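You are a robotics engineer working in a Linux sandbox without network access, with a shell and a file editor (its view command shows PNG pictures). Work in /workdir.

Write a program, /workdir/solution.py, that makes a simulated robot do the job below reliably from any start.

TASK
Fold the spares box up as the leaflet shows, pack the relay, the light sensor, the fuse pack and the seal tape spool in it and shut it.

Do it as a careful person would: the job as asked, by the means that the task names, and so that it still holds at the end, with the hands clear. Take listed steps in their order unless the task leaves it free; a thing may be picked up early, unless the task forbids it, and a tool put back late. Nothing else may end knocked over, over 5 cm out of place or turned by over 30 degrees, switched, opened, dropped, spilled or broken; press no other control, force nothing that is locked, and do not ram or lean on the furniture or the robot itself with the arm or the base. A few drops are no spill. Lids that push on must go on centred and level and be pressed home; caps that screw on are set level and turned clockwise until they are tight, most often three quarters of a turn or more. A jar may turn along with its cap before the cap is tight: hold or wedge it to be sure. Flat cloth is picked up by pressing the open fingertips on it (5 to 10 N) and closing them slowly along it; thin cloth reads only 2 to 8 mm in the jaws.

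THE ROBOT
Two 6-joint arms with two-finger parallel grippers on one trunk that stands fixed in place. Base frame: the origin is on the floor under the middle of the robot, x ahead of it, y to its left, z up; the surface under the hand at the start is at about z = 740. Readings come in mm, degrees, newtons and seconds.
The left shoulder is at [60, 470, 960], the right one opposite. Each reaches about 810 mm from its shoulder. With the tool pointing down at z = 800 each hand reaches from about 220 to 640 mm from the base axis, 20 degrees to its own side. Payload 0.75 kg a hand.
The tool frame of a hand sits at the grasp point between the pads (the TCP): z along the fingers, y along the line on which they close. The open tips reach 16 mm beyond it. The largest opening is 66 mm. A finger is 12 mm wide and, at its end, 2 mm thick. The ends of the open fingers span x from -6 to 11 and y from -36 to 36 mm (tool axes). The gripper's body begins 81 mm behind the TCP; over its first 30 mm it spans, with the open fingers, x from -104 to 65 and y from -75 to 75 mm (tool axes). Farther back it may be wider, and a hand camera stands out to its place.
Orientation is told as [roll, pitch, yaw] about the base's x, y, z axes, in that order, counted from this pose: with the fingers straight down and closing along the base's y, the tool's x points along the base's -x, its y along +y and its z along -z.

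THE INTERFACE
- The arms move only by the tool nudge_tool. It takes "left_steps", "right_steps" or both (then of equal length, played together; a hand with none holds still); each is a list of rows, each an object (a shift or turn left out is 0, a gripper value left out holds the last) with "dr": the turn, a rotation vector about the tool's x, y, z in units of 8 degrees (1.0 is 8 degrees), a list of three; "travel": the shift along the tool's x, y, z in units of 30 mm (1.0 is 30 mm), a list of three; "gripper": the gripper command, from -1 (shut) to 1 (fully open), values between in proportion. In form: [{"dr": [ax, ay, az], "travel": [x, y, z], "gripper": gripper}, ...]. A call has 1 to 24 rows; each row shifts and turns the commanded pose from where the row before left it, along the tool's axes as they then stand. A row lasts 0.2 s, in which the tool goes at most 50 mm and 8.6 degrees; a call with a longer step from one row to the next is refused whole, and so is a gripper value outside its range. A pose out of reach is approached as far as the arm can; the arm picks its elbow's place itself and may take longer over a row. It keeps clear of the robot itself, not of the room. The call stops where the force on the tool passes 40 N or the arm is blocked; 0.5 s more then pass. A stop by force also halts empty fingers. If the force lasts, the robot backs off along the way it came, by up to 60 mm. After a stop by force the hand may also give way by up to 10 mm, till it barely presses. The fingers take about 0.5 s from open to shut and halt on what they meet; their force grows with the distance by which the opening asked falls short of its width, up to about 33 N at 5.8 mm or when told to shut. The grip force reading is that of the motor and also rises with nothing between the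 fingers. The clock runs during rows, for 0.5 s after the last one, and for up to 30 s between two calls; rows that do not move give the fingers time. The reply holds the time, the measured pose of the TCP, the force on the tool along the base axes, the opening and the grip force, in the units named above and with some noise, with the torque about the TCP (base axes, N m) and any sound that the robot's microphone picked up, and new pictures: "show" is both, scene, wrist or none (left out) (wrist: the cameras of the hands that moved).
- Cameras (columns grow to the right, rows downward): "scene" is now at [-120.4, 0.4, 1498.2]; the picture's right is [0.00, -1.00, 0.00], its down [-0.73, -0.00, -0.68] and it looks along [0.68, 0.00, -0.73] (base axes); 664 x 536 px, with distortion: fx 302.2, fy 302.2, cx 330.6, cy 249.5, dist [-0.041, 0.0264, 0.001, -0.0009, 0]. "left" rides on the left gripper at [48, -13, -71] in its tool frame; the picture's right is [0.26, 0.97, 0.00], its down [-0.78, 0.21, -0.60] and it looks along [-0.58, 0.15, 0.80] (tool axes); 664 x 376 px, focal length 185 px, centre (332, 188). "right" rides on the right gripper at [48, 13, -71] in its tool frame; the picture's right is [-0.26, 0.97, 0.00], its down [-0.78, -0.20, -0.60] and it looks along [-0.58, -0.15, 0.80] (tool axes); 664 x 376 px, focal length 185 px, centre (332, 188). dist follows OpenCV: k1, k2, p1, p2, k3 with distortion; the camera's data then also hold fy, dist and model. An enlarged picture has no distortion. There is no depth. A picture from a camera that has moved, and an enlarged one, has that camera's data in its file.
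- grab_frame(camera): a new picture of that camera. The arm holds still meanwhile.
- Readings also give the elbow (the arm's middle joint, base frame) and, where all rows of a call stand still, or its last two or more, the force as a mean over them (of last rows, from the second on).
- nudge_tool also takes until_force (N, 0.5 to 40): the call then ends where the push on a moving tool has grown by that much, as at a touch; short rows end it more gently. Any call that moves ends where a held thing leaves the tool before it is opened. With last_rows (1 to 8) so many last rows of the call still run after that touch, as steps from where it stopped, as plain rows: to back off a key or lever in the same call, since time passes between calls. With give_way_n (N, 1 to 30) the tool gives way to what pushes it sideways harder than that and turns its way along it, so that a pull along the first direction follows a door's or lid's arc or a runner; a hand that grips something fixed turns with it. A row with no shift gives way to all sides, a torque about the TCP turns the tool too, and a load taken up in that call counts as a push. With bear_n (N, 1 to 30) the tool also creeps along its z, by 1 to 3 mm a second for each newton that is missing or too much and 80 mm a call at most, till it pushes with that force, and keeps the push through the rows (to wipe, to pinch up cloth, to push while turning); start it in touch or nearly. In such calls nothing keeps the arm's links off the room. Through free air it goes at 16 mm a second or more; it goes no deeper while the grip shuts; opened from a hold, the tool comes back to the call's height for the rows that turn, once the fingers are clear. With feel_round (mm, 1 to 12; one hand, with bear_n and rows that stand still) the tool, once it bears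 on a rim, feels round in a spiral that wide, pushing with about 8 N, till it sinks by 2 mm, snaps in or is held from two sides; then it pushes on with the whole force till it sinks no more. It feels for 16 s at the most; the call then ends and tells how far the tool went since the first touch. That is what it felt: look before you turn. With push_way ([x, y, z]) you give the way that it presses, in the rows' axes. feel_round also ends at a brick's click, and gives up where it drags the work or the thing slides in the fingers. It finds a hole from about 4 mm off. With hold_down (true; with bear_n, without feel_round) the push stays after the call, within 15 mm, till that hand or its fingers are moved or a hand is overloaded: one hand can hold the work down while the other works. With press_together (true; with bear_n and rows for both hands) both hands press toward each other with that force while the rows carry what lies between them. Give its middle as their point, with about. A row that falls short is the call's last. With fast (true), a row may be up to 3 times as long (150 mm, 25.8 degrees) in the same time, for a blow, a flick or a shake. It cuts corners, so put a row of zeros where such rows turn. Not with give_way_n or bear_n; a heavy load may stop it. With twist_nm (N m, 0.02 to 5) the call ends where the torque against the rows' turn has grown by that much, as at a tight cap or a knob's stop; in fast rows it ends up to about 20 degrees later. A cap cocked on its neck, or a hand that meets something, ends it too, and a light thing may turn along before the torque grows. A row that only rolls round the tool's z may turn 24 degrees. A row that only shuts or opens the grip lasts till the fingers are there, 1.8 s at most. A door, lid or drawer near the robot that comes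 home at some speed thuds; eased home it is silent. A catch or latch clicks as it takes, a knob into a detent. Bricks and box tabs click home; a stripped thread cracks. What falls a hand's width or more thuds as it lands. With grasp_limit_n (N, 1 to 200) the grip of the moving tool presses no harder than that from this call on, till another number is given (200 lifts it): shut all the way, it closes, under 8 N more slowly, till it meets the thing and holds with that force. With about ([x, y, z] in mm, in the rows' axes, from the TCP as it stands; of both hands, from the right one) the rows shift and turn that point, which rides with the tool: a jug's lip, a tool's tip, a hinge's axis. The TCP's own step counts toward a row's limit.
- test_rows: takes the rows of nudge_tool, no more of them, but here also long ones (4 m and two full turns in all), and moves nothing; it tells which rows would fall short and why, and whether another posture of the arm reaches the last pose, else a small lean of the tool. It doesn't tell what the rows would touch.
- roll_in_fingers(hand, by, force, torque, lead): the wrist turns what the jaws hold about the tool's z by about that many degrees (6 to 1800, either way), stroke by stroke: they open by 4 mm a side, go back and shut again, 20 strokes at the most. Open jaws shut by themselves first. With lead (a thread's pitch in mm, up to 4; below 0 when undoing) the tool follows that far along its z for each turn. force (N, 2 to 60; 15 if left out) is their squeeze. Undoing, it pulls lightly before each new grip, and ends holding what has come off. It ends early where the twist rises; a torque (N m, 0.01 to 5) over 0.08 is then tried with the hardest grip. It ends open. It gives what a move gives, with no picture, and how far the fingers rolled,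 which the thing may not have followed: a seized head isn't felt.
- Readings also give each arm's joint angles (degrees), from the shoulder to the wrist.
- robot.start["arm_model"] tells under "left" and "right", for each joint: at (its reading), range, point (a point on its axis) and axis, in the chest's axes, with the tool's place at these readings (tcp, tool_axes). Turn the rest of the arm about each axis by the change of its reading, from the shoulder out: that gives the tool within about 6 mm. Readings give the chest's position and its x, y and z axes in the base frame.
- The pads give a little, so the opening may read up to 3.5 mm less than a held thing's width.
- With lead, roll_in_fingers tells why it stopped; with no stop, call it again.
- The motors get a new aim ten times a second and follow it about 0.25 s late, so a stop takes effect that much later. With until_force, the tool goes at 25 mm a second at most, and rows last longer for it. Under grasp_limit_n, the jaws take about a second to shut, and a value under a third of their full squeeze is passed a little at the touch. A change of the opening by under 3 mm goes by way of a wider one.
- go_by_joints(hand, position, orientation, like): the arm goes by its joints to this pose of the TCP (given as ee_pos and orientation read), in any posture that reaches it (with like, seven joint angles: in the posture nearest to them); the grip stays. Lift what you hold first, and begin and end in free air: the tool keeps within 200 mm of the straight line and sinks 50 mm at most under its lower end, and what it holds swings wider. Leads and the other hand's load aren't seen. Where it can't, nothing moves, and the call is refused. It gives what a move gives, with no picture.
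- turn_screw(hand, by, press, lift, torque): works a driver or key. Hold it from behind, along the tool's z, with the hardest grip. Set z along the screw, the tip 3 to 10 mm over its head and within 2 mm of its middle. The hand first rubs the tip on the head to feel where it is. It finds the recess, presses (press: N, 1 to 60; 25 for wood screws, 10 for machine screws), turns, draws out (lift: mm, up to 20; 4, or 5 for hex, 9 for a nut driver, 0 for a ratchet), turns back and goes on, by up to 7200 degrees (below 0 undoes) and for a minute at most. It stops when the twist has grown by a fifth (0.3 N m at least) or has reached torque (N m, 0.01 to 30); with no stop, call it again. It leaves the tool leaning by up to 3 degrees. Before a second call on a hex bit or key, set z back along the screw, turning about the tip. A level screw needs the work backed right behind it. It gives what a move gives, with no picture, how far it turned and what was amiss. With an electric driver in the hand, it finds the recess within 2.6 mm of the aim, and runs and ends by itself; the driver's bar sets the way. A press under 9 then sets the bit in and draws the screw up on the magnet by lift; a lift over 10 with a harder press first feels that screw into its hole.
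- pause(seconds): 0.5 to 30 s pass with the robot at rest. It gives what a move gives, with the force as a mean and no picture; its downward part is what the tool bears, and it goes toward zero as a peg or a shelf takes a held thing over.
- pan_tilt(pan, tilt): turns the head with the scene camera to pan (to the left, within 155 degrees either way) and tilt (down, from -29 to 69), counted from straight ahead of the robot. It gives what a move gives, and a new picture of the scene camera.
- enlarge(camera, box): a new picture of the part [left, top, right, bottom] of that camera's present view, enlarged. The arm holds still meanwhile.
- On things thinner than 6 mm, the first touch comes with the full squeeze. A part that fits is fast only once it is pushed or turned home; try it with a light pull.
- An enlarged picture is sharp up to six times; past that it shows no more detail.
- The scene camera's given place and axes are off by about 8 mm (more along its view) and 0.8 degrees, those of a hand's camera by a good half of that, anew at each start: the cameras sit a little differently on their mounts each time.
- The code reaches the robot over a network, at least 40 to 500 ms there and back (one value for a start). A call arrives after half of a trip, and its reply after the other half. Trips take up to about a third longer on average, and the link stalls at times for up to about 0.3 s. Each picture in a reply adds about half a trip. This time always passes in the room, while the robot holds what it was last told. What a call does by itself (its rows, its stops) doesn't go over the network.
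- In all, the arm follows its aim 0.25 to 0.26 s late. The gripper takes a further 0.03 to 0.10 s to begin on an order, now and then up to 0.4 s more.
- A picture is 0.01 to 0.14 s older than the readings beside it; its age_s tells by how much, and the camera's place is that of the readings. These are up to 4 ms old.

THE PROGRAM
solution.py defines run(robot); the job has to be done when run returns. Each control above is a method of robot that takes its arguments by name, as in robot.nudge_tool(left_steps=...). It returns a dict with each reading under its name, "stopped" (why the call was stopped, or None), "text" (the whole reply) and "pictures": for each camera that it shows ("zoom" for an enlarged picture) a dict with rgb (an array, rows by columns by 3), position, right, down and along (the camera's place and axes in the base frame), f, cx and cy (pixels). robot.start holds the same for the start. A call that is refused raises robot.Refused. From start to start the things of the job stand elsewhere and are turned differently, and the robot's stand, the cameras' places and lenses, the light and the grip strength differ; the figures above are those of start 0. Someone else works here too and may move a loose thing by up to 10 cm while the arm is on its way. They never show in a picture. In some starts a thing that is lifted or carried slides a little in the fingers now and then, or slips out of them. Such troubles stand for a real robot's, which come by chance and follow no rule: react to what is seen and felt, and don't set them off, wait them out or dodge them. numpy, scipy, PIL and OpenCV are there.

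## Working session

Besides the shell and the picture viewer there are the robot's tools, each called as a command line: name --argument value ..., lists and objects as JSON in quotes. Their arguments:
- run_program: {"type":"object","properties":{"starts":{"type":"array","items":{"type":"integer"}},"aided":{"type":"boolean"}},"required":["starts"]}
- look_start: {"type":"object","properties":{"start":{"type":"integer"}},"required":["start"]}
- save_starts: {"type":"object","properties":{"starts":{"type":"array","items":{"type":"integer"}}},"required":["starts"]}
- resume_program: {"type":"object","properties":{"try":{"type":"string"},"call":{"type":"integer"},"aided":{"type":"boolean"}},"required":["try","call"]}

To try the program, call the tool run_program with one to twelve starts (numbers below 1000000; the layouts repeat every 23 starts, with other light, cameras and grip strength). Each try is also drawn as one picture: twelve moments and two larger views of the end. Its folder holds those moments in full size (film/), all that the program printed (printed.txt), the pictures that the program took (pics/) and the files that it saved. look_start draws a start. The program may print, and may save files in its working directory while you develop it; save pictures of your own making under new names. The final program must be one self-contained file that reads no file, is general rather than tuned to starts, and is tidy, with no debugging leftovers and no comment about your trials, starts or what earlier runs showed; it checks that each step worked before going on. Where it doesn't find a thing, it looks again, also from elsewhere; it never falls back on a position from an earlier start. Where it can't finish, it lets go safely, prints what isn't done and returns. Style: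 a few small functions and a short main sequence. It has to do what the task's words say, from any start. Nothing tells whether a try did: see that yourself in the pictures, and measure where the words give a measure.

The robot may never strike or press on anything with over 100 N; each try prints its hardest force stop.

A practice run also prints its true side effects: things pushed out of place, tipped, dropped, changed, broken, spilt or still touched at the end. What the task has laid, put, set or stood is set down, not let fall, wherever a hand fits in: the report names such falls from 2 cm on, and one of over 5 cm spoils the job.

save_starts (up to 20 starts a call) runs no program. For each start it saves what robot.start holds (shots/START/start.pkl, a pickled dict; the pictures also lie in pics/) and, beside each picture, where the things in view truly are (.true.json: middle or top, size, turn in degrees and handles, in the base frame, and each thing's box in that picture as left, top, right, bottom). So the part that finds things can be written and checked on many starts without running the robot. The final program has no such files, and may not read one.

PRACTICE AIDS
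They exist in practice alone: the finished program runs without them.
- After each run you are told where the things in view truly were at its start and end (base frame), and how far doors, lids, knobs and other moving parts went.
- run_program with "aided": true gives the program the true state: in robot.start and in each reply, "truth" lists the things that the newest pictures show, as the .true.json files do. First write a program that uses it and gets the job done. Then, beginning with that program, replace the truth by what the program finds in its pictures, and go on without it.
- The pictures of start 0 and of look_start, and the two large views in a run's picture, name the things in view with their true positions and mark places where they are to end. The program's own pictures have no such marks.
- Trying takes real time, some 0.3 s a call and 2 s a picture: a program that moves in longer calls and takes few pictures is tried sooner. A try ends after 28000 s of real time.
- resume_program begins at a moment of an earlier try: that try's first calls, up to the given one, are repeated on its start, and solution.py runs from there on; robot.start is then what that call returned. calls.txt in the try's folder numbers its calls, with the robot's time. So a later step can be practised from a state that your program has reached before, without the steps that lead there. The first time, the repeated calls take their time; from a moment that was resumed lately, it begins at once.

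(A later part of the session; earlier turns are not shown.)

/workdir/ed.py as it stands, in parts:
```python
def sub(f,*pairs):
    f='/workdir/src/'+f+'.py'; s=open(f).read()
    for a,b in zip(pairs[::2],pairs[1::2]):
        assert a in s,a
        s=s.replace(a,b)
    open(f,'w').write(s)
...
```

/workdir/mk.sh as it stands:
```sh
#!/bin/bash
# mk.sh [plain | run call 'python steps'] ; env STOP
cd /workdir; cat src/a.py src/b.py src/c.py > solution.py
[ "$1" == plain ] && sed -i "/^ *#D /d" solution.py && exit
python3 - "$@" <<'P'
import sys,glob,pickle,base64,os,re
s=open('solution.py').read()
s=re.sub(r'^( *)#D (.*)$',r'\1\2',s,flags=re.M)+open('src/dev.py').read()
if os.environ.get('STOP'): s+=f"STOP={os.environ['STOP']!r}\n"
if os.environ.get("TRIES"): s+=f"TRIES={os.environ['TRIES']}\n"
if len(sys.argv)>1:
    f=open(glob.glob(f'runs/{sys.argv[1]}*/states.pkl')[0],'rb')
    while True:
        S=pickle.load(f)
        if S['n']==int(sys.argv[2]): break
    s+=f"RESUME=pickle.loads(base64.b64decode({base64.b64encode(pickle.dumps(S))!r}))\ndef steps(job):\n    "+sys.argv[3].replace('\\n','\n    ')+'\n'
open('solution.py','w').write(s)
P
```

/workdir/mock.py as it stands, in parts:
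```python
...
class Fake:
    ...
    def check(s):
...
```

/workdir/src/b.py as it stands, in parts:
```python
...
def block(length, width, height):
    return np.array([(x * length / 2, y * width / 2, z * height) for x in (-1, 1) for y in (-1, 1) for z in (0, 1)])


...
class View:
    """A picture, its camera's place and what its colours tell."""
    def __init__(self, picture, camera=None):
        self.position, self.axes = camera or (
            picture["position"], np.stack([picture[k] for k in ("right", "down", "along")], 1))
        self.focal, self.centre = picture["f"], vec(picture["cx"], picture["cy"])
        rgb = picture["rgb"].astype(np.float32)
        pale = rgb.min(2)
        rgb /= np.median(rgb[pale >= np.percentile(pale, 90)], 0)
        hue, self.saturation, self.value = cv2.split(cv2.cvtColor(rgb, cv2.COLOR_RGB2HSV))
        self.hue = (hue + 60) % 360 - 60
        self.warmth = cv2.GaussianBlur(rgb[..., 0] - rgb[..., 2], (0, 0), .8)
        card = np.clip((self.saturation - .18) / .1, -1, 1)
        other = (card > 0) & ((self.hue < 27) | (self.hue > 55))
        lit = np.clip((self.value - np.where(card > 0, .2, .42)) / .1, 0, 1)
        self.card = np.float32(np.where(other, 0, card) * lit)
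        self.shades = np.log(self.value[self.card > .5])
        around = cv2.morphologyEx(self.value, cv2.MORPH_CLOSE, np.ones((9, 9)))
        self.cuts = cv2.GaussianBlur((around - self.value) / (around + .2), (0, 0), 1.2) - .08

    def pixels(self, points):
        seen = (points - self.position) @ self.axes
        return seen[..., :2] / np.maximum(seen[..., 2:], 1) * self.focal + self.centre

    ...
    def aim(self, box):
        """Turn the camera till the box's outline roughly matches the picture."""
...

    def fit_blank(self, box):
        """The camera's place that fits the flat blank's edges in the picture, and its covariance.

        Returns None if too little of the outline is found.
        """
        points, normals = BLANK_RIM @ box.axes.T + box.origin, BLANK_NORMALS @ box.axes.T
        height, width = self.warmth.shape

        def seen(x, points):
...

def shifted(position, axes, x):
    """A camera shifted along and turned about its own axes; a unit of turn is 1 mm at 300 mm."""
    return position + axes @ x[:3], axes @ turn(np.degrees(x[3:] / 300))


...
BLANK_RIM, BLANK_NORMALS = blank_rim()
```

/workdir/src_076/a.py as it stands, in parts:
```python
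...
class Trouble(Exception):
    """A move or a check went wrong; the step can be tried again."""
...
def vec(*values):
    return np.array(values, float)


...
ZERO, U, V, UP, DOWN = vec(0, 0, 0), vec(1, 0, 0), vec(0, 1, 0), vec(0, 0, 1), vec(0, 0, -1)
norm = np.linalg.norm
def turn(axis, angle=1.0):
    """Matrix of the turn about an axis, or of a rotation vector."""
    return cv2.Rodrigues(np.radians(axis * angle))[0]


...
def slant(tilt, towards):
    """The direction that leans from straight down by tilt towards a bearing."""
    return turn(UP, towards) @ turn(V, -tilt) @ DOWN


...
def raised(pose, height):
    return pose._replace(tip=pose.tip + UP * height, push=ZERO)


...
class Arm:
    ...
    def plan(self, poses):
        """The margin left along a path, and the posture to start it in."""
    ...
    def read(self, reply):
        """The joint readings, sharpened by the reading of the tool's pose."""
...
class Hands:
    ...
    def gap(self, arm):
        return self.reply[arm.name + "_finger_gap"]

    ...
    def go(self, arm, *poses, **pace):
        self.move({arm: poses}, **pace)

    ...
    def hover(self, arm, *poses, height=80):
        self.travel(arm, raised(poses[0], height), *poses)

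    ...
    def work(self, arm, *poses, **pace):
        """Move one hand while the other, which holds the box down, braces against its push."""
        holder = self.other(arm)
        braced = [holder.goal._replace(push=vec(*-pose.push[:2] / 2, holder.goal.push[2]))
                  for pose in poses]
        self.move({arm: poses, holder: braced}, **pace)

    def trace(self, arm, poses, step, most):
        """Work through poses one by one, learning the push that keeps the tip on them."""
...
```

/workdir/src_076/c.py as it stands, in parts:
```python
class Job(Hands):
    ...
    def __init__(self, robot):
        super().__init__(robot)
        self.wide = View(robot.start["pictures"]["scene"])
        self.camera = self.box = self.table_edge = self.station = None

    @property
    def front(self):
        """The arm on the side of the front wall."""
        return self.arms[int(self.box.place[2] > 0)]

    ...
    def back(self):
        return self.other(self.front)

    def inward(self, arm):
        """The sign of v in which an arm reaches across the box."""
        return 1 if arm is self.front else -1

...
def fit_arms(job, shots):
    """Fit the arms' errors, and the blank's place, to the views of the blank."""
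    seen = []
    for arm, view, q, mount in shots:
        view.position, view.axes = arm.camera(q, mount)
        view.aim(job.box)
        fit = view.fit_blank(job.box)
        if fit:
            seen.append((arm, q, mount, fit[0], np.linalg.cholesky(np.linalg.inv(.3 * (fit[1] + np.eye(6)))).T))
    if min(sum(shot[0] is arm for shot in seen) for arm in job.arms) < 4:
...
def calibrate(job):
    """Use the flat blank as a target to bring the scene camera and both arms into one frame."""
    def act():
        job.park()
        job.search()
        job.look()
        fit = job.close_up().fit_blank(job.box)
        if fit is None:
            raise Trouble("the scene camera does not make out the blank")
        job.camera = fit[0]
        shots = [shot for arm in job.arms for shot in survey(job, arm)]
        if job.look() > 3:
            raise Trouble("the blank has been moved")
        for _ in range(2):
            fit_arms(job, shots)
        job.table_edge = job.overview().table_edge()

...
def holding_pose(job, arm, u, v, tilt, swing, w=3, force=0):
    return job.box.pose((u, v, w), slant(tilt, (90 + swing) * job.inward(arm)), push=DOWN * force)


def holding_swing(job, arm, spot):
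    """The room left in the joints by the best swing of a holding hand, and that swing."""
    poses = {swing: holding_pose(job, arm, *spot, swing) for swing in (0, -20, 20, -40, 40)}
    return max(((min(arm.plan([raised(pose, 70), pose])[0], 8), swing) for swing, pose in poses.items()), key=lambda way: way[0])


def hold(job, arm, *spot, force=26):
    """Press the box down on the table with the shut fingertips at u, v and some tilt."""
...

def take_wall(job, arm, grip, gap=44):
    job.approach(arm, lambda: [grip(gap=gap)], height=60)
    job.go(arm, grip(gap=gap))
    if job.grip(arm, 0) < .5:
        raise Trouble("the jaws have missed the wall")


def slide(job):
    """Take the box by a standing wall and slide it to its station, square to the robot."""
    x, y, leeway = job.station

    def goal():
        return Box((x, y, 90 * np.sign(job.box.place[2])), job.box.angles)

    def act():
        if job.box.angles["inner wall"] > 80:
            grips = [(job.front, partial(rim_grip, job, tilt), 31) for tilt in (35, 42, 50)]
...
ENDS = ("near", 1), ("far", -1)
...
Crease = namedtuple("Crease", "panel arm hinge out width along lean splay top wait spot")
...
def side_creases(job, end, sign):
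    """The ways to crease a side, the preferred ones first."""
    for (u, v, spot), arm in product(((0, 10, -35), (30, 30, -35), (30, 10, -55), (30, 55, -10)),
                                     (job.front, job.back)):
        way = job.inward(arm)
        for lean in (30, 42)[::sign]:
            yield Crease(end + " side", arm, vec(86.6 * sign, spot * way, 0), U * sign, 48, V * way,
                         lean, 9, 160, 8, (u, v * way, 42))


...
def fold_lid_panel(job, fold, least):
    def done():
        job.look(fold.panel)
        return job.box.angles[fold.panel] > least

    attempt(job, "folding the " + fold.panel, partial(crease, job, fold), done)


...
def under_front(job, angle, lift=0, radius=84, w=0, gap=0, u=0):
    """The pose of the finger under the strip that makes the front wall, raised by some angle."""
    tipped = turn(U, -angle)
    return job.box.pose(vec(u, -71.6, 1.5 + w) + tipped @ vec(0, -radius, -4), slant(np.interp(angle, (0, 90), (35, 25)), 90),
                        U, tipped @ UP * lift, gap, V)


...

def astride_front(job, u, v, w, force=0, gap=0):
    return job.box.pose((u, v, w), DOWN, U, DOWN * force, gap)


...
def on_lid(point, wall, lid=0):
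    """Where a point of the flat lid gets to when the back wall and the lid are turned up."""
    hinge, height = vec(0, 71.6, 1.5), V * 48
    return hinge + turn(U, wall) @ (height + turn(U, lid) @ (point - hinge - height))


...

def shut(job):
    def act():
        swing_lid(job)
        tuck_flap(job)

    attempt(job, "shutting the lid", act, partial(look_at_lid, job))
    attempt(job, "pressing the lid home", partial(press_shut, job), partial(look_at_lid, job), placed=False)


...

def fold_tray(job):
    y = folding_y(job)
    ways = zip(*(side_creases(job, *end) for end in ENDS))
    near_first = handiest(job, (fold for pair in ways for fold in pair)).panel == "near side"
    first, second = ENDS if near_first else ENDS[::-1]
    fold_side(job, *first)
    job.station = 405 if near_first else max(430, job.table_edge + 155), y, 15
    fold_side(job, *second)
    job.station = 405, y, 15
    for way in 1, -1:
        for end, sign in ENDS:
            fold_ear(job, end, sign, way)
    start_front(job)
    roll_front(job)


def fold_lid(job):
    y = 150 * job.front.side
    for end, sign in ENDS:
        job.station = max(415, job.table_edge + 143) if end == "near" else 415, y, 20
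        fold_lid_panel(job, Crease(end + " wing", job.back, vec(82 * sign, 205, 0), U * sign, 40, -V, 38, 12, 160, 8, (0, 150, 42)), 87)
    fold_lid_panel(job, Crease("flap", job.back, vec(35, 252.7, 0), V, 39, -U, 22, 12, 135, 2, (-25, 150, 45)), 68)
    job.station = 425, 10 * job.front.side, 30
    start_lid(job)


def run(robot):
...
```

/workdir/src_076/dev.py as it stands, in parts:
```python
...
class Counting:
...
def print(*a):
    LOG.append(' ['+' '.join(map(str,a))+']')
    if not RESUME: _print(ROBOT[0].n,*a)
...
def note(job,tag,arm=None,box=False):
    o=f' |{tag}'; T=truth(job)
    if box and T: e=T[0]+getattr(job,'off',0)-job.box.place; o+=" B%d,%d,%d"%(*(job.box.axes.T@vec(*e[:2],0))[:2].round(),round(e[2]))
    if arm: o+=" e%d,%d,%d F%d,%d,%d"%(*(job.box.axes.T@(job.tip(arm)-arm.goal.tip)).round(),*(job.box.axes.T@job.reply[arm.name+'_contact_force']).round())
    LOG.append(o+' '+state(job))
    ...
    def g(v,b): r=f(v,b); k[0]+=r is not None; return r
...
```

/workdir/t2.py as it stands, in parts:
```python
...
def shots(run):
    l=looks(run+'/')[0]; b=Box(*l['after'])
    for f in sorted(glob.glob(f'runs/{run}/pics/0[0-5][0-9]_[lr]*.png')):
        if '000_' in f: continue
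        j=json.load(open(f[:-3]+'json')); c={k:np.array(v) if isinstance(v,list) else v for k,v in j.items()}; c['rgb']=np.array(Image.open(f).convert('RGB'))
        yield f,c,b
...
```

```bash
cd /workdir && awk 'length>118 {print FILENAME":"FNR": "length": "$0}' src/a.py src/b.py src/c.py; cat ed.py; python3 -m pyflakes --version 2>&1 | head -1
```

```text
src/b.py:294: 125:             fit = least_squares(lambda y: np.r_[((seen(y, points[good]) - edge[good]) * across[good]).sum(1), (y - x) * .02],
src/c.py:132: 124:         return job.box.origin + vec(x[30], x[31], 0) + turn(UP, x[32]) @ (position - job.box.origin), turn(UP, x[32]) @ axes
src/c.py:178: 129:     return max(((min(arm.plan([raised(pose, 70), pose])[0], 8), swing) for swing, pose in poses.items()), key=lambda way: way[0])
src/c.py:194: 124:     return (box or job.box).pose((86.6 * sign, v, w), slant(tilt, 90 * job.inward(arm)), push=DOWN * force, gap=gap, edge=5)
src/c.py:222: 123:                      for tilt, arm, (end, sign) in product((25, 38), job.arms, ENDS) if job.box.angles[end + " side"] > 70]
src/c.py:301: 131:     job.work(arm, *[edge(fold.top - d, lift, inset=10) for d, lift in ((15, 4), (40, 2), (60, 0))], edge(fold.top / 2 - 5, away=8))
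src/c.py:384: 126:     return job.box.pose(vec(u, -71.6, 1.5 + w) + tipped @ vec(0, -radius, -4), slant(np.interp(angle, (0, 90), (35, 25)), 90),
src/c.py:393: 125:     return job.box.pose(point, slant(np.interp(angle, (30, 90, 120), (25, 5, 0)), 90), U, tipped @ V * force, gap, V, edge=5)
src/c.py:453: 121:     arm, under, over, behind = job.front, partial(under_front, job), partial(over_front, job), partial(behind_front, job)
src/c.py:462: 125:             job.trace(arm, [under(85, 2, gap=50), over(25, 50, 3), over(50, 50, 4), over(70, 50, 5), over(90, 50, 6)], 8, 15)
src/c.py:480: 122:     job.box.angles.update(dict.fromkeys(("front wall", "wall top", "inner wall", "near front ear", "far front ear"), 90.))
src/c.py:634: 133:         return job.box.pose(on_lid(vec(78, 195, 22), angle), turn(U, .9 * angle) @ turn(V, -10) @ slant(35, -90), V, gap=gap, edge=5)
src/c.py:762: 136:         fold_lid_panel(job, Crease(end + " wing", job.back, vec(82 * sign, 205, 0), U * sign, 40, -V, 38, 12, 160, 8, (0, 150, 42)), 87)
def sub(f,*pairs):
    f='/workdir/src/'+f+'.py'; s=open(f).read()
    for a,b in zip(pairs[::2],pairs[1::2]):
        assert a in s,a
        s=s.replace(a,b)
    open(f,'w').write(s)
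def block(f,start,end,new):
    f='/workdir/src/'+f+'.py'; s=open(f).read(); a=s.index(start); b=s.index(end,a) if end else len(s)
    open(f,'w').write(s[:a]+new+s[b:])
python3.13: No module named pyflakes
```

```bash
cd /workdir && cat mock.py | head -60
```

```text
import sys,pickle,traceback,copy,types
src=''.join(open(f'src/{k}.py').read() for k in 'abc'); exec(src)
np.set_printoptions(precision=0,suppress=True,linewidth=200)
Arm.GIVE=Arm.GIVE*0; Arm.lag=lambda s,q:np.zeros(6)
EDGE={17:315,13:269,15:267,10:263,11:258,14:258}
def body(a,q,gap):
    P,_,p,R=a.chain(q); g=gap/2
    S=[(5,s*(g+1),0,0) for s in(1,-1)]+[(x,s*(g+10),-51,10) for s in(1,-1) for x in(-8,14)]+[(0,y,-112,16) for y in(-59,-30,0,30,59)]+[(-83,0,-116,22),(-50,0,-135,15),(48,-13*a.side,-90,12),(0,0,-150,32),(0,0,-190,30)]
    S=np.array(S,float); C=p+S[:,:3]@R.T
    return np.r_[C,[P[3]+(P[2]-P[3])*t for t in(0,.2,.4)]],np.r_[S[:,3],35,30,30]
class Fake:
    class Refused(Exception): pass
    def __init__(s):
        s.A={'left':Arm('left',1),'right':Arm('right',-1)}; s.q={h:a.postures(a.rest)[0] for h,a in s.A.items()}; s.cmd={h:a.chain(s.q[h])[2:] for h,a in s.A.items()}
        s.gap={h:66 for h in s.A}; s.t=0; s.seen=set(); s.start=s.rd(); s.what=''; s.out=[]; s.n=0
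    def rd(s):
        r=dict(t=s.t,stopped=None,text='click',pictures={'scene':None})
        for h,a in s.A.items():
            p,R=a.chain(s.q[h])[2:]; r.update({h+'_ee_pos':p-R@a.TIP,h+'_orientation':Rotation.from_matrix(R@a.UPRIGHT).as_euler('xyz',degrees=True),h+'_joint angles':np.insert(s.q[h]*a.signs,2,0),h+'_contact_force':np.zeros(3),h+'_finger_gap':max(s.gap[h],20)})
        return r
    def warn(s,k,t):
        if (s.what,k) not in s.seen: s.out.append(f'[{s.what}: {k} {t}]')
        s.seen.add((s.what,k))
    def check(s):
        Bd={h:body(a,s.q[h],s.gap[h]) for h,a in s.A.items()}
        for h in s.A:
            C,r=Bd[h]
            if (C[2:,2]-r[2:]).min()<744: s.warn(h+' table',int((C[2:,2]-r[2:]).min()))
            m=(C[:,2]-r<835)&(C[:,0]-r<200)
            if m.any(): s.warn(h+' platform',C[m][0])
            m=(C[:,0]+r>615+(C[:,2]-760)*.25)&(abs(C[:,1])-r<220)
            if m.any(): s.warn(h+' far',C[m][0])
        d=np.linalg.norm(Bd['left'][0][:,None]-Bd['right'][0],axis=2)-Bd['left'][1][:,None]-Bd['right'][1]
        if d.min()<5: s.warn('hands',(int(d.min()),*map(int,np.unravel_index(d.argmin(),d.shape)),[f.line[:40] if f.line else src.split(chr(10))[f.lineno-1].strip()[:40] for f in traceback.extract_stack() if f.filename=='<string>'][-5:-2]))
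    def nudge_tool(s,**k):
        rows={h:k[h+'_steps'] for h in s.A if h+'_steps' in k}; s.n+=1
        for i in range(len(next(iter(rows.values())))):
            for h in rows:
                a=s.A[h]; w=rows[h][i]; p,R=s.cmd[h]; tr=vec(*w.get('travel',(0,0,0)))*30; dr=vec(*w.get('dr',(0,0,0)))*8
                if norm(tr)>50 or norm(dr)>8.6: s.warn('row',(tr,dr))
                Q=R@turn(dr); s.cmd[h]=(p-R@a.TIP+R@tr+Q@a.TIP,Q); q=a.nearest(Pose(*s.cmd[h]),s.q[h])
                if q is None: s.warn('reach',s.cmd[h][0])
                else: s.q[h]=q
                if 'gripper' in w: s.gap[h]=33*(w['gripper']+1)
            s.t+=.2; s.check()
        s.t+=.8; return s.rd()
    def go_by_joints(s,hand,position,orientation,like):
        a=s.A[hand]; R=Rotation.from_euler('xyz',orientation,degrees=True).as_matrix()@a.UPRIGHT; s.cmd[hand]=(vec(*position)+R@a.TIP,R); q0=s.q[hand]; q=a.nearest(Pose(*s.cmd[hand]),np.delete(like,2)*a.signs); s.n+=1
        Z=[a.chain(q0+(q-q0)*t)[2][2] for t in np.linspace(0,1,21)]
        if min(Z)<min(Z[0],Z[-1])-5: s.warn('dip',[int(z-740) for z in (Z[0],min(Z),Z[-1])])
        for t in np.linspace(0,1,9): s.q[hand]=q0+(q-q0)*t; s.check()
        s.t+=4; return s.rd()
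    def pause(s,seconds): s.t+=seconds; return s.rd()
class View:
    def __init__(s,*a): pass
    def find(s,spare,near=None): return vec(*LAY[spare.name])
distance_to_slot=lambda *a:0; Job.look=lambda s,*a:0; look_at_lid=lambda j:1; Job.overview=lambda s:View(); Job.wrist=lambda s,a:(View(),0,0); Job.press=lambda *a:0
def attempt(s,what,act,done,tries=0,placed=True):
    if placed and s.station: slide(s)
    s.robot.what=what; s.clicks=1
```

```bash
cd /workdir && sed -n 60,90p mock.py; python3 - <<'E'
s=open('mock.py').read()
if 'HASH' not in s:
    s=s.replace("    def check(s):\n","    def check(s):\n        HASH[0]+=float(np.abs(s.q['left']).sum()*1.3+np.abs(s.q['right']).sum()+s.gap['left']+2*s.gap['right'])\n").replace("EDGE={","HASH=[0]\nimport atexit; atexit.register(lambda:print('hash',round(HASH[0],3)))\nEDGE={")
open('mock.py','w').write(s)
E
python3 mock.py "[0,2,17]" | cut -c1-200
```

```text
    s.robot.what=what; s.clicks=1
    try: act(); s.park()
    except Trouble as e:
        s.robot.out.append(f'[FAIL {what}: {e} {[src.split(chr(10))[t.lineno-1].strip()[:50] for t in traceback.extract_tb(e.__traceback__) if t.filename=="<string>"][:2]}]'); s.let_go(); s.park()
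    for n in PANELS:
        if what.endswith(n) and 'rais' not in what: s.box.angles[n]=90
_cr=crease
def crease(job,f):
    if 0: job.robot.out.append(f'{f.panel[0]}{"F" if f.arm is job.front else "K"}{f.lean}/{f.spot[:2]}:{room_for(job,f):.0f}@{job.box.place[:2]}')
    _cr(job,f)
def calibrate(job):
    x,y,a=LAY['spares box']; job.box=Box((x,y,wrap(a+90))); job.table_edge=EDGE.get(N,245); job.robot.what='cal'
    job.robot.out.append(str([len(list(survey(job,a))) for a in job.arms]))
_cg=choose_grasp
def choose_grasp(*a):
    g=_cg(*a)
    if (g[1],g[3])!=(20,0): a[0].robot.out.append(f'{a[1].name[:4]}{g[1]},{g[3]}')
    return g
import builtins; out=print
for N in eval(sys.argv[1]):
    LAY=pickle.load(open('lay.pkl','rb'))[N]; f=Fake(); builtins.print=lambda *a:0
    run(f); out(N,f.n,int(f.t),' '.join(f.out))
0 372 941 [cal: dip [150, 124, 130]] [8, 8]
2 371 939 [cal: dip [149, 122, 130]] [8, 8]
17 387 979 [cal: dip [149, 123, 129]] [8, 8] fuse25,16 [packing the fuse pack: right far [ 667. -215.  818.]]
```

```bash
cd /workdir && sed -i "s/atexit.register(lambda:print('hash',round(HASH\[0\],3)))/atexit.register(lambda:sys.stdout.write(f'hash {HASH[0]:.3f}\\\\n'))/" mock.py && python3 mock.py "[0,2,17]" | tail -1 && cp -r src src_077 && python3 - <<'E'
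from ed import *
# ---- b.py
block('b','    def fit_blank(self, box):','def shifted(position','''    def edges_near(self, pixels, across, reach):
        """Where card gives way to table on lines across some pixels, and which of these finds are clear."""
        def sample(image, at):
            return map_coordinates(image, [at[..., 1], at[..., 0]], order=1, mode="nearest")

        offsets = np.arange(-reach - 2, reach + 2.1, .5)
        profile = sample(self.warmth, pixels[:, None] + offsets[:, None] * across[:, None])
        drop = profile[:, :-4] - profile[:, 4:]
        peak = drop[:, 1:-1].argmax(1) + 1
        before, top, after = (drop[np.arange(len(drop)), peak + d] for d in (-1, 0, 1))
        fraction = np.clip((before - after) / np.minimum(before - 2 * top + after, -1e-6) / 2, -1, 1)
        edge = pixels + (offsets[peak + 2] + fraction / 2)[:, None] * across
        unhidden = sample(self.value, edge + 7 * across) > .7 * sample(self.value, edge - 3 * across)
        inside = (edge > 3).all(1) & (edge < np.subtract(self.warmth.shape[::-1], 4)).all(1)
        return edge, (top > .06) & unhidden & inside

    def fit_blank(self, box):
        """The camera's place that fits the flat blank's edges in the picture, and its covariance.

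        Returns None if too little of the outline is found.
        """
        points, normals = BLANK_RIM @ box.axes.T + box.origin, BLANK_NORMALS @ box.axes.T

        def seen(x, points):
            return self.pixels(points, shifted(self.position, self.axes, x))

        def misses(y):
            return np.r_[((seen(y, points) - edge) * across).sum(1)[good], (y - x) * .02]

        x = np.zeros(6)
        for reach in 30, 15, 8, 4, 3:
            start = seen(x, points)
            across = (seen(x, points + np.cross(normals, UP)) - start) @ vec((0, -1), (1, 0))
            across *= np.sign(((seen(x, points + normals) - start) * across).sum(1))[:, None]
            across /= norm(across, axis=1)[:, None] + 1e-9
            edge, good = self.edges_near(start, across, reach)
            if good.sum() < 70:
                return None
            fit = least_squares(misses, x, loss="cauchy", f_scale=reach / 6)
            x = fit.x
        if (np.abs(fit.fun[:-6]) < 1).mean() < .8:
            return None
        return shifted(self.position, self.axes, x), np.linalg.inv(fit.jac.T @ fit.jac)


''')
sub('b','''    def pixels(self, points):
        seen = (points - self.position) @ self.axes
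''','''    def pixels(self, points, camera=None):
        position, axes = camera or (self.position, self.axes)
        seen = (points - position) @ axes
''',
'''        card = np.clip((self.saturation - .18) / .1, -1, 1)
''','''        # self.card is 1 on card, -1 on the table and 0 on anything else; self.cuts marks thin dark lines.
        card = np.clip((self.saturation - .18) / .1, -1, 1)
''')
# ---- c.py
sub('c',
'''        return job.box.origin + vec(x[30], x[31], 0) + turn(UP, x[32]) @ (position - job.box.origin), turn(UP, x[32]) @ axes
''','''        turned, origin = turn(UP, x[32]), job.box.origin
        return origin + vec(x[30], x[31], 0) + turned @ (position - origin), turned @ axes
''',
'''    """Fit the arms' errors, and the blank's place, to the views of the blank."""''',
'''    """Fit the arms' errors (15 values each) and the blank's shift and turn to the views of the blank."""''',
'''    poses = {swing: holding_pose(job, arm, *spot, swing) for swing in (0, -20, 20, -40, 40)}
    return max(((min(arm.plan([raised(pose, 70), pose])[0], 8), swing) for swing, pose in poses.items()), key=lambda way: way[0])
''','''    def room(swing):
        pose = holding_pose(job, arm, *spot, swing)
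        return min(arm.plan([raised(pose, 70), pose])[0], 8)

    swing = max((0, -20, 20, -40, 40), key=room)
    return room(swing), swing
''',
'''    return (box or job.box).pose((86.6 * sign, v, w), slant(tilt, 90 * job.inward(arm)), push=DOWN * force, gap=gap, edge=5)
''','''    z = slant(tilt, 90 * job.inward(arm))
    return (box or job.box).pose((86.6 * sign, v, w), z, push=DOWN * force, gap=gap, edge=5)
''',
'''    def act():
        if job.box.angles["inner wall"] > 80:
            grips = [(job.front, partial(rim_grip, job, tilt), 31) for tilt in (35, 42, 50)]
        else:
            grips = [(arm, partial(side_grip, job, arm, sign, -25 * job.inward(arm), tilt), 26)
                     for tilt, arm, (end, sign) in product((25, 38), job.arms, ENDS) if job.box.angles[end + " side"] > 70]
        arm, grip, w = max(grips, key=lambda g: min(g[0].plan([raised(g[1](), 60), g[1](), g[1](box=goal())])[0], 10))
''','''    def room(choice):
        arm, grip, _ = choice
        return min(arm.plan([raised(grip(), 60), grip(), grip(box=goal())])[0], 10)

    def act():
        arm, grip, w = max(wall_grips(job), key=room)
''',
'''def slide(job):
''','''def wall_grips(job):
    """The ways to take hold of a standing wall: arm, grip and its height."""
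    if job.box.angles["inner wall"] > 80:
        return [(job.front, partial(rim_grip, job, tilt), 31) for tilt in (35, 42, 50)]
    signs = [sign for end, sign in ENDS if job.box.angles[end + " side"] > 70]
    if not signs:
        raise Trouble("no wall stands")
    return [(arm, partial(side_grip, job, arm, sign, -25 * job.inward(arm), tilt), 26)
            for tilt, arm, sign in product((25, 38), job.arms, signs)]


def slide(job):
''',
'''    job.work(arm, *[edge(fold.top - d, lift, inset=10) for d, lift in ((15, 4), (40, 2), (60, 0))], edge(fold.top / 2 - 5, away=8))
''','''    job.work(arm, *[edge(fold.top - d, lift, inset=10) for d, lift in ((15, 4), (40, 2), (60, 0))],
             edge(fold.top / 2 - 5, away=8))
''',
'''    tipped = turn(U, -angle)
    return job.box.pose(vec(u, -71.6, 1.5 + w) + tipped @ vec(0, -radius, -4), slant(np.interp(angle, (0, 90), (35, 25)), 90),
                        U, tipped @ UP * lift, gap, V)
''','''    tipped, tilt = turn(U, -angle), np.interp(angle, (0, 90), (35, 25))
    point = vec(u, -71.6, 1.5 + w) + tipped @ vec(0, -radius, -4)
    return job.box.pose(point, slant(tilt, 90), U, tipped @ UP * lift, gap, V)
''',
'''    tipped = turn(U, -angle)
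    point = (vec(0, -71.6, 49.5)''','''    tipped, tilt = turn(U, -angle), np.interp(angle, (30, 90, 120), (25, 5, 0))
    point = (vec(0, -71.6, 49.5)''',
'''slant(np.interp(angle, (30, 90, 120), (25, 5, 0)), 90), U, tipped @ V * force''','''slant(tilt, 90), U, tipped @ V * force''',
'''    arm, under, over, behind = job.front, partial(under_front, job), partial(over_front, job), partial(behind_front, job)

    def act():
        hold(job, job.back, 0, 36, 43)
        if job.box.angles["inner wall"] < 25:
            job.hover(arm, under(0, radius=125, w=8), under(85), over(135, 33, 0), height=60)
            job.go(arm, under(0, radius=125, w=8), under(0, radius=92, w=8))
            job.work(arm, under(15, 1), under(30, 2), under(45, 2), step=10)
            job.work(arm, under(65, 2, gap=50), step=6)
            job.trace(arm, [under(85, 2, gap=50), over(25, 50, 3), over(50, 50, 4), over(70, 50, 5), over(90, 50, 6)], 8, 15)
            job.trace(arm, [over(105, 46, 7), over(120, 39, 7), over(135, 33, 5)], 8, 10)
        else:
            job.hover(arm, behind(-125, 28, 35, 66), over(135, 33, 0), height=60)
            job.go(arm, behind(-125, 28, 35, 66), behind(-75, 36, 35, 66), behind(-74, 38, 15, 50), step=8)
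            job.trace(arm, [over(120, 39, 4), over(135, 33, 5)], 8, 10)
        #D note(job, 'over', arm)
''','''    arm = job.front

    def act():
        hold(job, job.back, 0, 36, 43)
        if job.box.angles["inner wall"] < 25:
            roll_from_flat(job)
        else:
            roll_from_half(job)
        #D note(job, 'over', arm)
''',
'''def astride_front(job, u, v, w, force=0, gap=0):
''','''def roll_from_flat(job):
    """Raise the front strip and turn its end over and down into the tray."""
    arm, under, over = job.front, partial(under_front, job), partial(over_front, job)
    job.hover(arm, under(0, radius=125, w=8), under(85), over(135, 33, 0), height=60)
    job.go(arm, under(0, radius=125, w=8), under(0, radius=92, w=8))
    job.work(arm, under(15, 1), under(30, 2), under(45, 2), step=10)
    job.work(arm, under(65, 2, gap=50), step=6)
    job.trace(arm, [under(85, 2, gap=50), over(25, 50, 3), over(50, 50, 4), over(70, 50, 5), over(90, 50, 6)], 8, 15)
    job.trace(arm, [over(105, 46, 7), over(120, 39, 7), over(135, 33, 5)], 8, 10)


def roll_from_half(job):
    """Do the same with a strip that has been rolled before and has sprung back."""
    arm, behind, over = job.front, partial(behind_front, job), partial(over_front, job)
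    job.hover(arm, behind(-125, 28, 35, 66), over(135, 33, 0), height=60)
    job.go(arm, behind(-125, 28, 35, 66), behind(-75, 36, 35, 66), behind(-74, 38, 15, 50), step=8)
    job.trace(arm, [over(120, 39, 4), over(135, 33, 5)], 8, 10)


def astride_front(job, u, v, w, force=0, gap=0):
    """The pose in which the jaws straddle the rolled front wall from above."""
''',
'''    job.box.angles.update(dict.fromkeys(("front wall", "wall top", "inner wall", "near front ear", "far front ear"), 90.))
''','''    for name in "front wall", "wall top", "inner wall", "near front ear", "far front ear":
        job.box.angles[name] = 90.
''',
'''        return job.box.pose(on_lid(vec(78, 195, 22), angle), turn(U, .9 * angle) @ turn(V, -10) @ slant(35, -90), V, gap=gap, edge=5)
''','''        z = turn(U, .9 * angle) @ turn(V, -10) @ slant(35, -90)
        return job.box.pose(on_lid(vec(78, 195, 22), angle), z, V, gap=gap, edge=5)
''',
'''def fold_lid(job):
    y = 150 * job.front.side
    for end, sign in ENDS:
        job.station = max(415, job.table_edge + 143) if end == "near" else 415, y, 20
        fold_lid_panel(job, Crease(end + " wing", job.back, vec(82 * sign, 205, 0), U * sign, 40, -V, 38, 12, 160, 8, (0, 150, 42)), 87)
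    fold_lid_panel(job, Crease("flap", job.back, vec(35, 252.7, 0), V, 39, -U, 22, 12, 135, 2, (-25, 150, 45)), 68)
''','''def fold_lid(job):
    """Crease the wings and the flap while the table still backs the lid, then raise it."""
    y = 150 * job.front.side
    for end, sign in ENDS:
        job.station = max(415, job.table_edge + 143) if end == "near" else 415, y, 20
        fold_lid_panel(job, Crease(end + " wing", job.back, vec(82 * sign, 205, 0), out=U * sign, width=40, along=-V,
                                   lean=38, splay=12, top=160, wait=8, spot=(0, 150, 42)), least=87)
    fold_lid_panel(job, Crease("flap", job.back, vec(35, 252.7, 0), out=V, width=39, along=-U,
                               lean=22, splay=12, top=135, wait=2, spot=(-25, 150, 45)), least=68)
''',
'''            yield Crease(end + " side", arm, vec(86.6 * sign, spot * way, 0), U * sign, 48, V * way,
                         lean, 9, 160, 8, (u, v * way, 42))
''','''            yield Crease(end + " side", arm, vec(86.6 * sign, spot * way, 0), out=U * sign, width=48, along=V * way,
                         lean=lean, splay=9, top=160, wait=8, spot=(u, v * way, 42))
''',
'''def fold_tray(job):
''','''def fold_tray(job):
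    """Stand up the sides, turn in the four ears and lock the front wall over the front two."""
''',
'''def shut(job):
''','''def shut(job):
    """Swing the lid over, tuck its wings and flap in and press it home."""
''',
'''        self.camera = self.box = self.table_edge = self.station = None
''','''        self.camera = self.box = self.table_edge = None
        self.station = None   # x and y at which the box is worked on, and how far it may lie from there
''',
'''def take_wall(job, arm, grip, gap=44):
''','''def take_wall(job, arm, grip, gap=44):
    """Lower the open jaws over a wall and shut them on it."""
''')
E
python3 mock.py "[0,2,17]" | tail -1; awk 'length>118 {print FILENAME":"FNR": "length}' src/a.py src/b.py src/c.py; cat t2.py | head -20
```

```text
hash 5731996.227
hash 5731996.227
from lk import *
def shots(run):
    l=looks(run+'/')[0]; b=Box(*l['after'])
    for f in sorted(glob.glob(f'runs/{run}/pics/0[0-5][0-9]_[lr]*.png')):
        if '000_' in f: continue
        j=json.load(open(f[:-3]+'json')); c={k:np.array(v) if isinstance(v,list) else v for k,v in j.items()}; c['rgb']=np.array(Image.open(f).convert('RGB'))
        yield f,c,b
if __name__=='__main__':
    ims=[]
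    for f,c,b in shots(sys.argv[1]):
        v=View(c); r=v.fit_blank(b)
        t=time.time(); p0,a0=v.position,v.axes
        def sc(x): v.axes=a0@turn(x); return v.match(b)
        x=best_fit(sc,ZERO,vec(4,4,4)); sc(x); t=time.time()-t; r2=v.fit_blank(b)
        print(f[-13:],r and (turn_vector(a0.T@r[0][1]).round(1),(a0.T@(r[0][0]-p0)).round()),x.round(1),r2 and (turn_vector(a0.T@r2[0][1]).round(1),(a0.T@(r2[0][0]-p0)).round()),round(t,1))
        v.axes=a0
        if r is None: ims.append(overlay(v,b,c['rgb']))
    if ims: sheet(ims,2,560)
```

```bash
cd /workdir && python3 - <<'E'
from t2 import *
old={}; exec(open('src/a.py').read()+open('src_077/b.py').read(),old)
m=0;n=0
for f,c,b in shots('074_start35'):
    v=View(c); v.aim(b); a=v.fit_blank(b); o=old['View'](c); o.axes=v.axes; o=o.fit_blank(b)
    assert (a is None)==(o is None)
    if a: m=max(m,norm(a[0][0]-o[0][0])); n+=1
print(n,m)
E
./mk.sh; python3 -c "import solution"
```

```text
14 0
```

run_program --starts '[46,47,48,49,50,51,52,53,54,55,59,65]' --aided true

```text
start 46: the program ran to its end; ended at 937 s after 505 calls; force stops 0; side effects: none; picture: runs/078_start46/film.png
truly, at the start (base frame, mm): spares box middle [466.0, -14.0, 741.0], turned 164.0 degrees; relay middle [506.0, 218.0, 750.0], turned 64.0 degrees; spares box inside top [465.0, -15.0, 743.0], turned 164.0 degrees; light sensor middle [516.0, 350.0, 749.0], turned -75.0 degrees; fuse pack middle [489.0, -383.0, 749.0], turned 138.0 degrees; seal tape spool middle [345.0, -340.0, 748.0], turned 47.0 degrees; spares box right lid wing middle [318.0, -169.0, 741.0], turned to 0.0 degrees (shut 90.0, open 0.0); spares box right back ear middle [333.0, -75.0, 741.0], turned to 0.0 degrees (shut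 90.0, open 0.0); spares box right front ear middle [386.0, 110.0, 741.0], turned to -0.0 degrees (shut 90.0, open 0.0); spares box lid middle [415.0, -193.0, 741.0], turned to -0.0 degrees (shut 90.0, open 0.0); spares box right side middle [359.0, 16.0, 741.0], turned to 0.0 degrees (shut 90.0, open 0.0); spares box back wall middle [440.0, -106.0, 741.0], turned to -0.0 degrees (shut 90.0, open 0.0); spares box lid flap middle [392.0, -276.0, 741.0], turned to 0.0 degrees (shut 90.0, open 0.0); spares box front wall middle [492.0, 79.0, 741.0], turned to -0.0 degrees (shut 90.0, open 0.0); spares box wall top middle [499.0, 105.0, 741.0], turned to -0.0 degrees (shut 90.0, open 0.0); spares box inner wall middle [506.0, 131.0, 741.0], turned to 0.0 degrees (shut 90.0, open 0.0)
truly, at the end (base frame, mm): spares box middle [417.0, 15.0, 741.0], turned -171.0 degrees; spares box inside top [417.0, 13.0, 743.0], turned -171.0 degrees; light sensor middle [457.0, 28.0, 752.0], turned -83.0 degrees; fuse pack middle [371.0, 17.0, 752.0], turned 98.0 degrees; spares box wall top middle [406.0, 83.0, 789.0], turned to 92.4 degrees (shut 90.0, open 0.0); spares box right front ear middle [350.0, 74.0, 766.0], turned to 89.6 degrees (shut 90.0, open 0.0); spares box front wall middle [406.0, 86.0, 766.0], turned to 89.4 degrees (shut 90.0, open 0.0); spares box lid flap middle [408.0, 75.0, 769.0], turned to 86.7 degrees (shut 90.0, open 0.0); spares box inner wall middle [407.0, 79.0, 766.0], turned to 86.8 degrees (shut 90.0, open 0.0); spares box right back ear middle [368.0, -61.0, 766.0], turned to 91.6 degrees (shut 90.0, open 0.0); spares box back wall middle [427.0, -57.0, 766.0], turned to 87.6 degrees (shut 90.0, open 0.0); spares box lid middle [418.0, 8.0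, 789.0], turned to 93.0 degrees (shut 90.0, open 0.0); spares box right lid wing middle [339.0, -1.0, 771.0], turned to 98.5 degrees (shut 90.0, open 0.0); spares box right side middle [331.0, 2.0, 766.0], turned to 89.8 degrees (shut 90.0, open 0.0); spares box left back ear middle [485.0, -43.0, 766.0], turned to 91.3 degrees (shut 90.0, open 0.0); spares box left lid wing middle [494.0, 22.0, 771.0], turned to 102.5 degrees (shut 90.0, open 0.0)
truly, parts that move: spares box right lid wing turns from 90 (shut) to 0 (open) degrees: 0 at the start, 0 to 165.6 on the way, 98.5 at the end; spares box right back ear turns from 90 (shut) to 0 (open) degrees: 0 at the start, -75.8 to 166 on the way, 91.6 at the end; spares box right front ear turns from 90 (shut) to 0 (open) degrees: -0 at the start, -72.7 to 165.9 on the way, 89.6 at the end; spares box lid turns from 90 (shut) to 0 (open) degrees: -0 at the start, -3.9 to 93.5 on the way, 93 at the end; spares box right side turns from 90 (shut) to 0 (open) degrees: 0 at the start, 0 to 160 on the way, 89.8 at the end; spares box back wall turns from 90 (shut) to 0 (open) degrees: -0 at the start, -1 to 90.6 on the way, 87.6 at the end; spares box lid flap turns from 90 (shut) to 0 (open) degrees: 0 at the start, 0 to 141.4 on the way, 86.7 at the end; spares box front wall turns from 90 (shut) to 0 (open) degrees: -0 at the start, -0.2 to 91.3 on the way, 89.4 at the end
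505 The box is folded, packed and shut.
505 calls 933 s

start 47: the program ran to its end; ended at 954 s after 510 calls; force stops 0; side effects: none; picture: runs/078_start47/film.png
truly, at the start (base frame, mm): spares box middle [460.0, -54.0, 741.0], turned -157.0 degrees; relay middle [669.0, 371.0, 750.0], turned 37.0 degrees; spares box inside top [460.0, -55.0, 743.0], turned -157.0 degrees; light sensor middle [434.0, 329.0, 749.0], turned -173.0 degrees; fuse pack middle [682.0, -374.0, 749.0], turned 170.0 degrees; seal tape spool middle [372.0, -359.0, 748.0], turned -41.0 degrees; spares box right side middle [358.0, -97.0, 741.0], turned to 0.0 degrees (shut 90.0, open 0.0); spares box right back ear middle [395.0, -184.0, 741.0], turned to 0.0 degrees (shut 90.0, open 0.0); spares box inner wall middle [402.0, 85.0, 741.0], turned to 0.0 degrees (shut 90.0, open 0.0); spares box wall top middle [412.0, 60.0, 741.0], turned to -0.0 degrees (shut 90.0, open 0.0); spares box right front ear middle [320.0, -7.0, 741.0], turned to -0.0 degrees (shut 90.0, open 0.0); spares box front wall middle [423.0, 34.0, 741.0], turned to -0.0 degrees (shut 90.0, open 0.0); spares box right lid wing middle [441.0, -267.0, 741.0], turned to 0.0 degrees (shut 90.0, open 0.0); spares box back wall middle [497.0, -142.0, 741.0], turned to -0.0 degrees (shut 90.0, open 0.0); spares box left front ear middle [524.0, 79.0, 741.0], turned to -0.0 degrees (shut 90.0, open 0.0); spares box lid middle [532.0, -226.0, 741.0], turned to -0.0 degrees (shut 90.0, open 0.0)
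truly, at the end (base frame, mm): spares box middle [416.0, 15.0, 741.0], turned -169.0 degrees; spares box inside top [416.0, 14.0, 743.0], turned -169.0 degrees; light sensor middle [454.0, 36.0, 752.0], turned -77.0 degrees; spares box wall top middle [403.0, 82.0, 789.0], turned to 90.8 degrees (shut 90.0, open 0.0); spares box right front ear middle [346.0, 71.0, 766.0], turned to 89.6 degrees (shut 90.0, open 0.0); spares box front wall middle [402.0, 86.0, 766.0], turned to 89.4 degrees (shut 90.0, open 0.0); spares box lid flap middle [404.0, 74.0, 770.0], turned to 87.3 degrees (shut 90.0, open 0.0); spares box inner wall middle [403.0, 79.0, 766.0], turned to 88.3 degrees (shut 90.0, open 0.0); spares box right back ear middle [370.0, -63.0, 766.0], turned to 91.2 degrees (shut 90.0, open 0.0); spares box back wall middle [430.0, -56.0, 766.0], turned to 87.5 degrees (shut 90.0, open 0.0); spares box lid middle [417.0, 8.0, 790.0], turned to 92.3 degrees (shut 90.0, open 0.0); spares box right lid wing middle [339.0, -4.0, 772.0], turned to 98.3 degrees (shut 90.0, open 0.0); spares box right side middle [331.0, -1.0, 766.0], turned to 89.8 degrees (shut 90.0, open 0.0); spares box left back ear middle [487.0, -40.0, 765.0], turned to 91.3 degrees (shut 90.0, open 0.0); spares box left lid wing middle [493.0, 26.0, 772.0], turned to 102.5 degrees (shut 90.0, open 0.0); spares box left side middle [500.0, 32.0, 766.0], turned to 90.5 degrees (shut 90.0, open 0.0)
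truly, parts that move: spares box right side turns from 90 (shut) to 0 (open) degrees: 0 at the start, 0 to 157.4 on the way, 89.8 at the end; spares box right back ear turns from 90 (shut) to 0 (open) degrees: 0 at the start, -67.4 to 162.9 on the way, 91.2 at the end; spares box inner wall turns from 90 (shut) to 0 (open) degrees: 0 at the start, 0 to 109.8 on the way, 88.3 at the end; spares box wall top turns from 90 (shut) to 0 (open) degrees: -0 at the start, -0 to 96.6 on the way, 90.8 at the end; spares box right front ear turns from 90 (shut) to 0 (open) degrees: -0 at the start, -67.5 to 163.4 on the way, 89.6 at the end; spares box front wall turns from 90 (shut) to 0 (open) degrees: -0 at the start, -0 to 91.2 on the way, 89.4 at the end; spares box right lid wing turns from 90 (shut) to 0 (open) degrees: 0 at the start, 0 to 165.8 on the way, 98.3 at the end; spares box back wall turns from 90 (shut) to 0 (open) degrees: -0 at the start, -1.3 to 90.7 on the way, 87.5 at the end
510 The box is folded, packed and shut.
510 calls 950 s

start 48: the program ran to its end; ended at 996 s after 503 calls; force stops 0; side effects: none; picture: runs/078_start48/film.png
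truly, at the start (base frame, mm): spares box middle [457.0, 67.0, 741.0], turned 166.0 degrees; relay middle [401.0, 311.0, 750.0], turned -75.0 degrees; spares box inside top [457.0, 66.0, 743.0], turned 166.0 degrees; light sensor middle [487.0, 387.0, 749.0], turned 1.0 degrees; fuse pack middle [388.0, -372.0, 749.0], turned -128.0 degrees; seal tape spool middle [557.0, -294.0, 748.0], turned -43.0 degrees; spares box right front ear middle [374.0, 189.0, 741.0], turned to -0.0 degrees (shut 90.0, open 0.0); spares box right lid wing middle [314.0, -92.0, 741.0], turned to 0.0 degrees (shut 90.0, open 0.0); spares box right side middle [350.0, 94.0, 741.0], turned to 0.0 degrees (shut 90.0, open 0.0); spares box front wall middle [480.0, 160.0, 741.0], turned to -0.0 degrees (shut 90.0, open 0.0); spares box lid middle [412.0, -113.0, 741.0], turned to -0.0 degrees (shut 90.0, open 0.0); spares box wall top middle [487.0, 187.0, 741.0], turned to -0.0 degrees (shut 90.0, open 0.0); spares box lid flap middle [391.0, -197.0, 741.0], turned to 0.0 degrees (shut 90.0, open 0.0); spares box right back ear middle [327.0, 2.0, 741.0], turned to 0.0 degrees (shut 90.0, open 0.0); spares box inner wall middle [494.0, 213.0, 741.0], turned to 0.0 degrees (shut 90.0, open 0.0); spares box back wall middle [434.0, -26.0, 741.0], turned to -0.0 degrees (shut 90.0, open 0.0)
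truly, at the end (base frame, mm): spares box middle [407.0, 4.0, 741.0], turned -173.0 degrees; spares box inside top [407.0, 3.0, 743.0], turned -173.0 degrees; light sensor middle [449.0, 20.0, 752.0], turned -84.0 degrees; spares box wall top middle [399.0, 72.0, 789.0], turned to 92.4 degrees (shut 90.0, open 0.0); spares box right front ear middle [342.0, 66.0, 766.0], turned to 89.6 degrees (shut 90.0, open 0.0); spares box front wall middle [399.0, 76.0, 766.0], turned to 89.4 degrees (shut 90.0, open 0.0); spares box inner wall middle [399.0, 68.0, 766.0], turned to 86.7 degrees (shut 90.0, open 0.0); spares box lid flap middle [400.0, 64.0, 768.0], turned to 86.6 degrees (shut 90.0, open 0.0); spares box back wall middle [415.0, -68.0, 766.0], turned to 87.7 degrees (shut 90.0, open 0.0); spares box lid middle [408.0, -3.0, 788.0], turned to 93.1 degrees (shut 90.0, open 0.0); spares box right lid wing middle [328.0, -9.0, 770.0], turned to 97.4 degrees (shut 90.0, open 0.0); spares box right side middle [321.0, -6.0, 766.0], turned to 90.0 degrees (shut 90.0, open 0.0); spares box left lid wing middle [485.0, 9.0, 771.0], turned to 102.7 degrees (shut 90.0, open 0.0)
truly, parts that move: spares box right front ear turns from 90 (shut) to 0 (open) degrees: -0 at the start, -72.1 to 164.1 on the way, 89.6 at the end; spares box right lid wing turns from 90 (shut) to 0 (open) degrees: 0 at the start, 0 to 163.3 on the way, 97.4 at the end; spares box right side turns from 90 (shut) to 0 (open) degrees: 0 at the start, 0 to 160.1 on the way, 90 at the end; spares box front wall turns from 90 (shut) to 0 (open) degrees: -0 at the start, -0.1 to 91.3 on the way, 89.4 at the end; spares box lid turns from 90 (shut) to 0 (open) degrees: -0 at the start, -2.2 to 93.6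 on the way, 93.1 at the end; spares box wall top turns from 90 (shut) to 0 (open) degrees: -0 at the start, -0 to 97 on the way, 92.4 at the end; spares box lid flap turns from 90 (shut) to 0 (open) degrees: 0 at the start, 0 to 138.8 on the way, 86.6 at the end; spares box right back ear turns from 90 (shut) to 0 (open) degrees: 0 at the start, -76.3 to 166.6 on the way, 92.3 at the end
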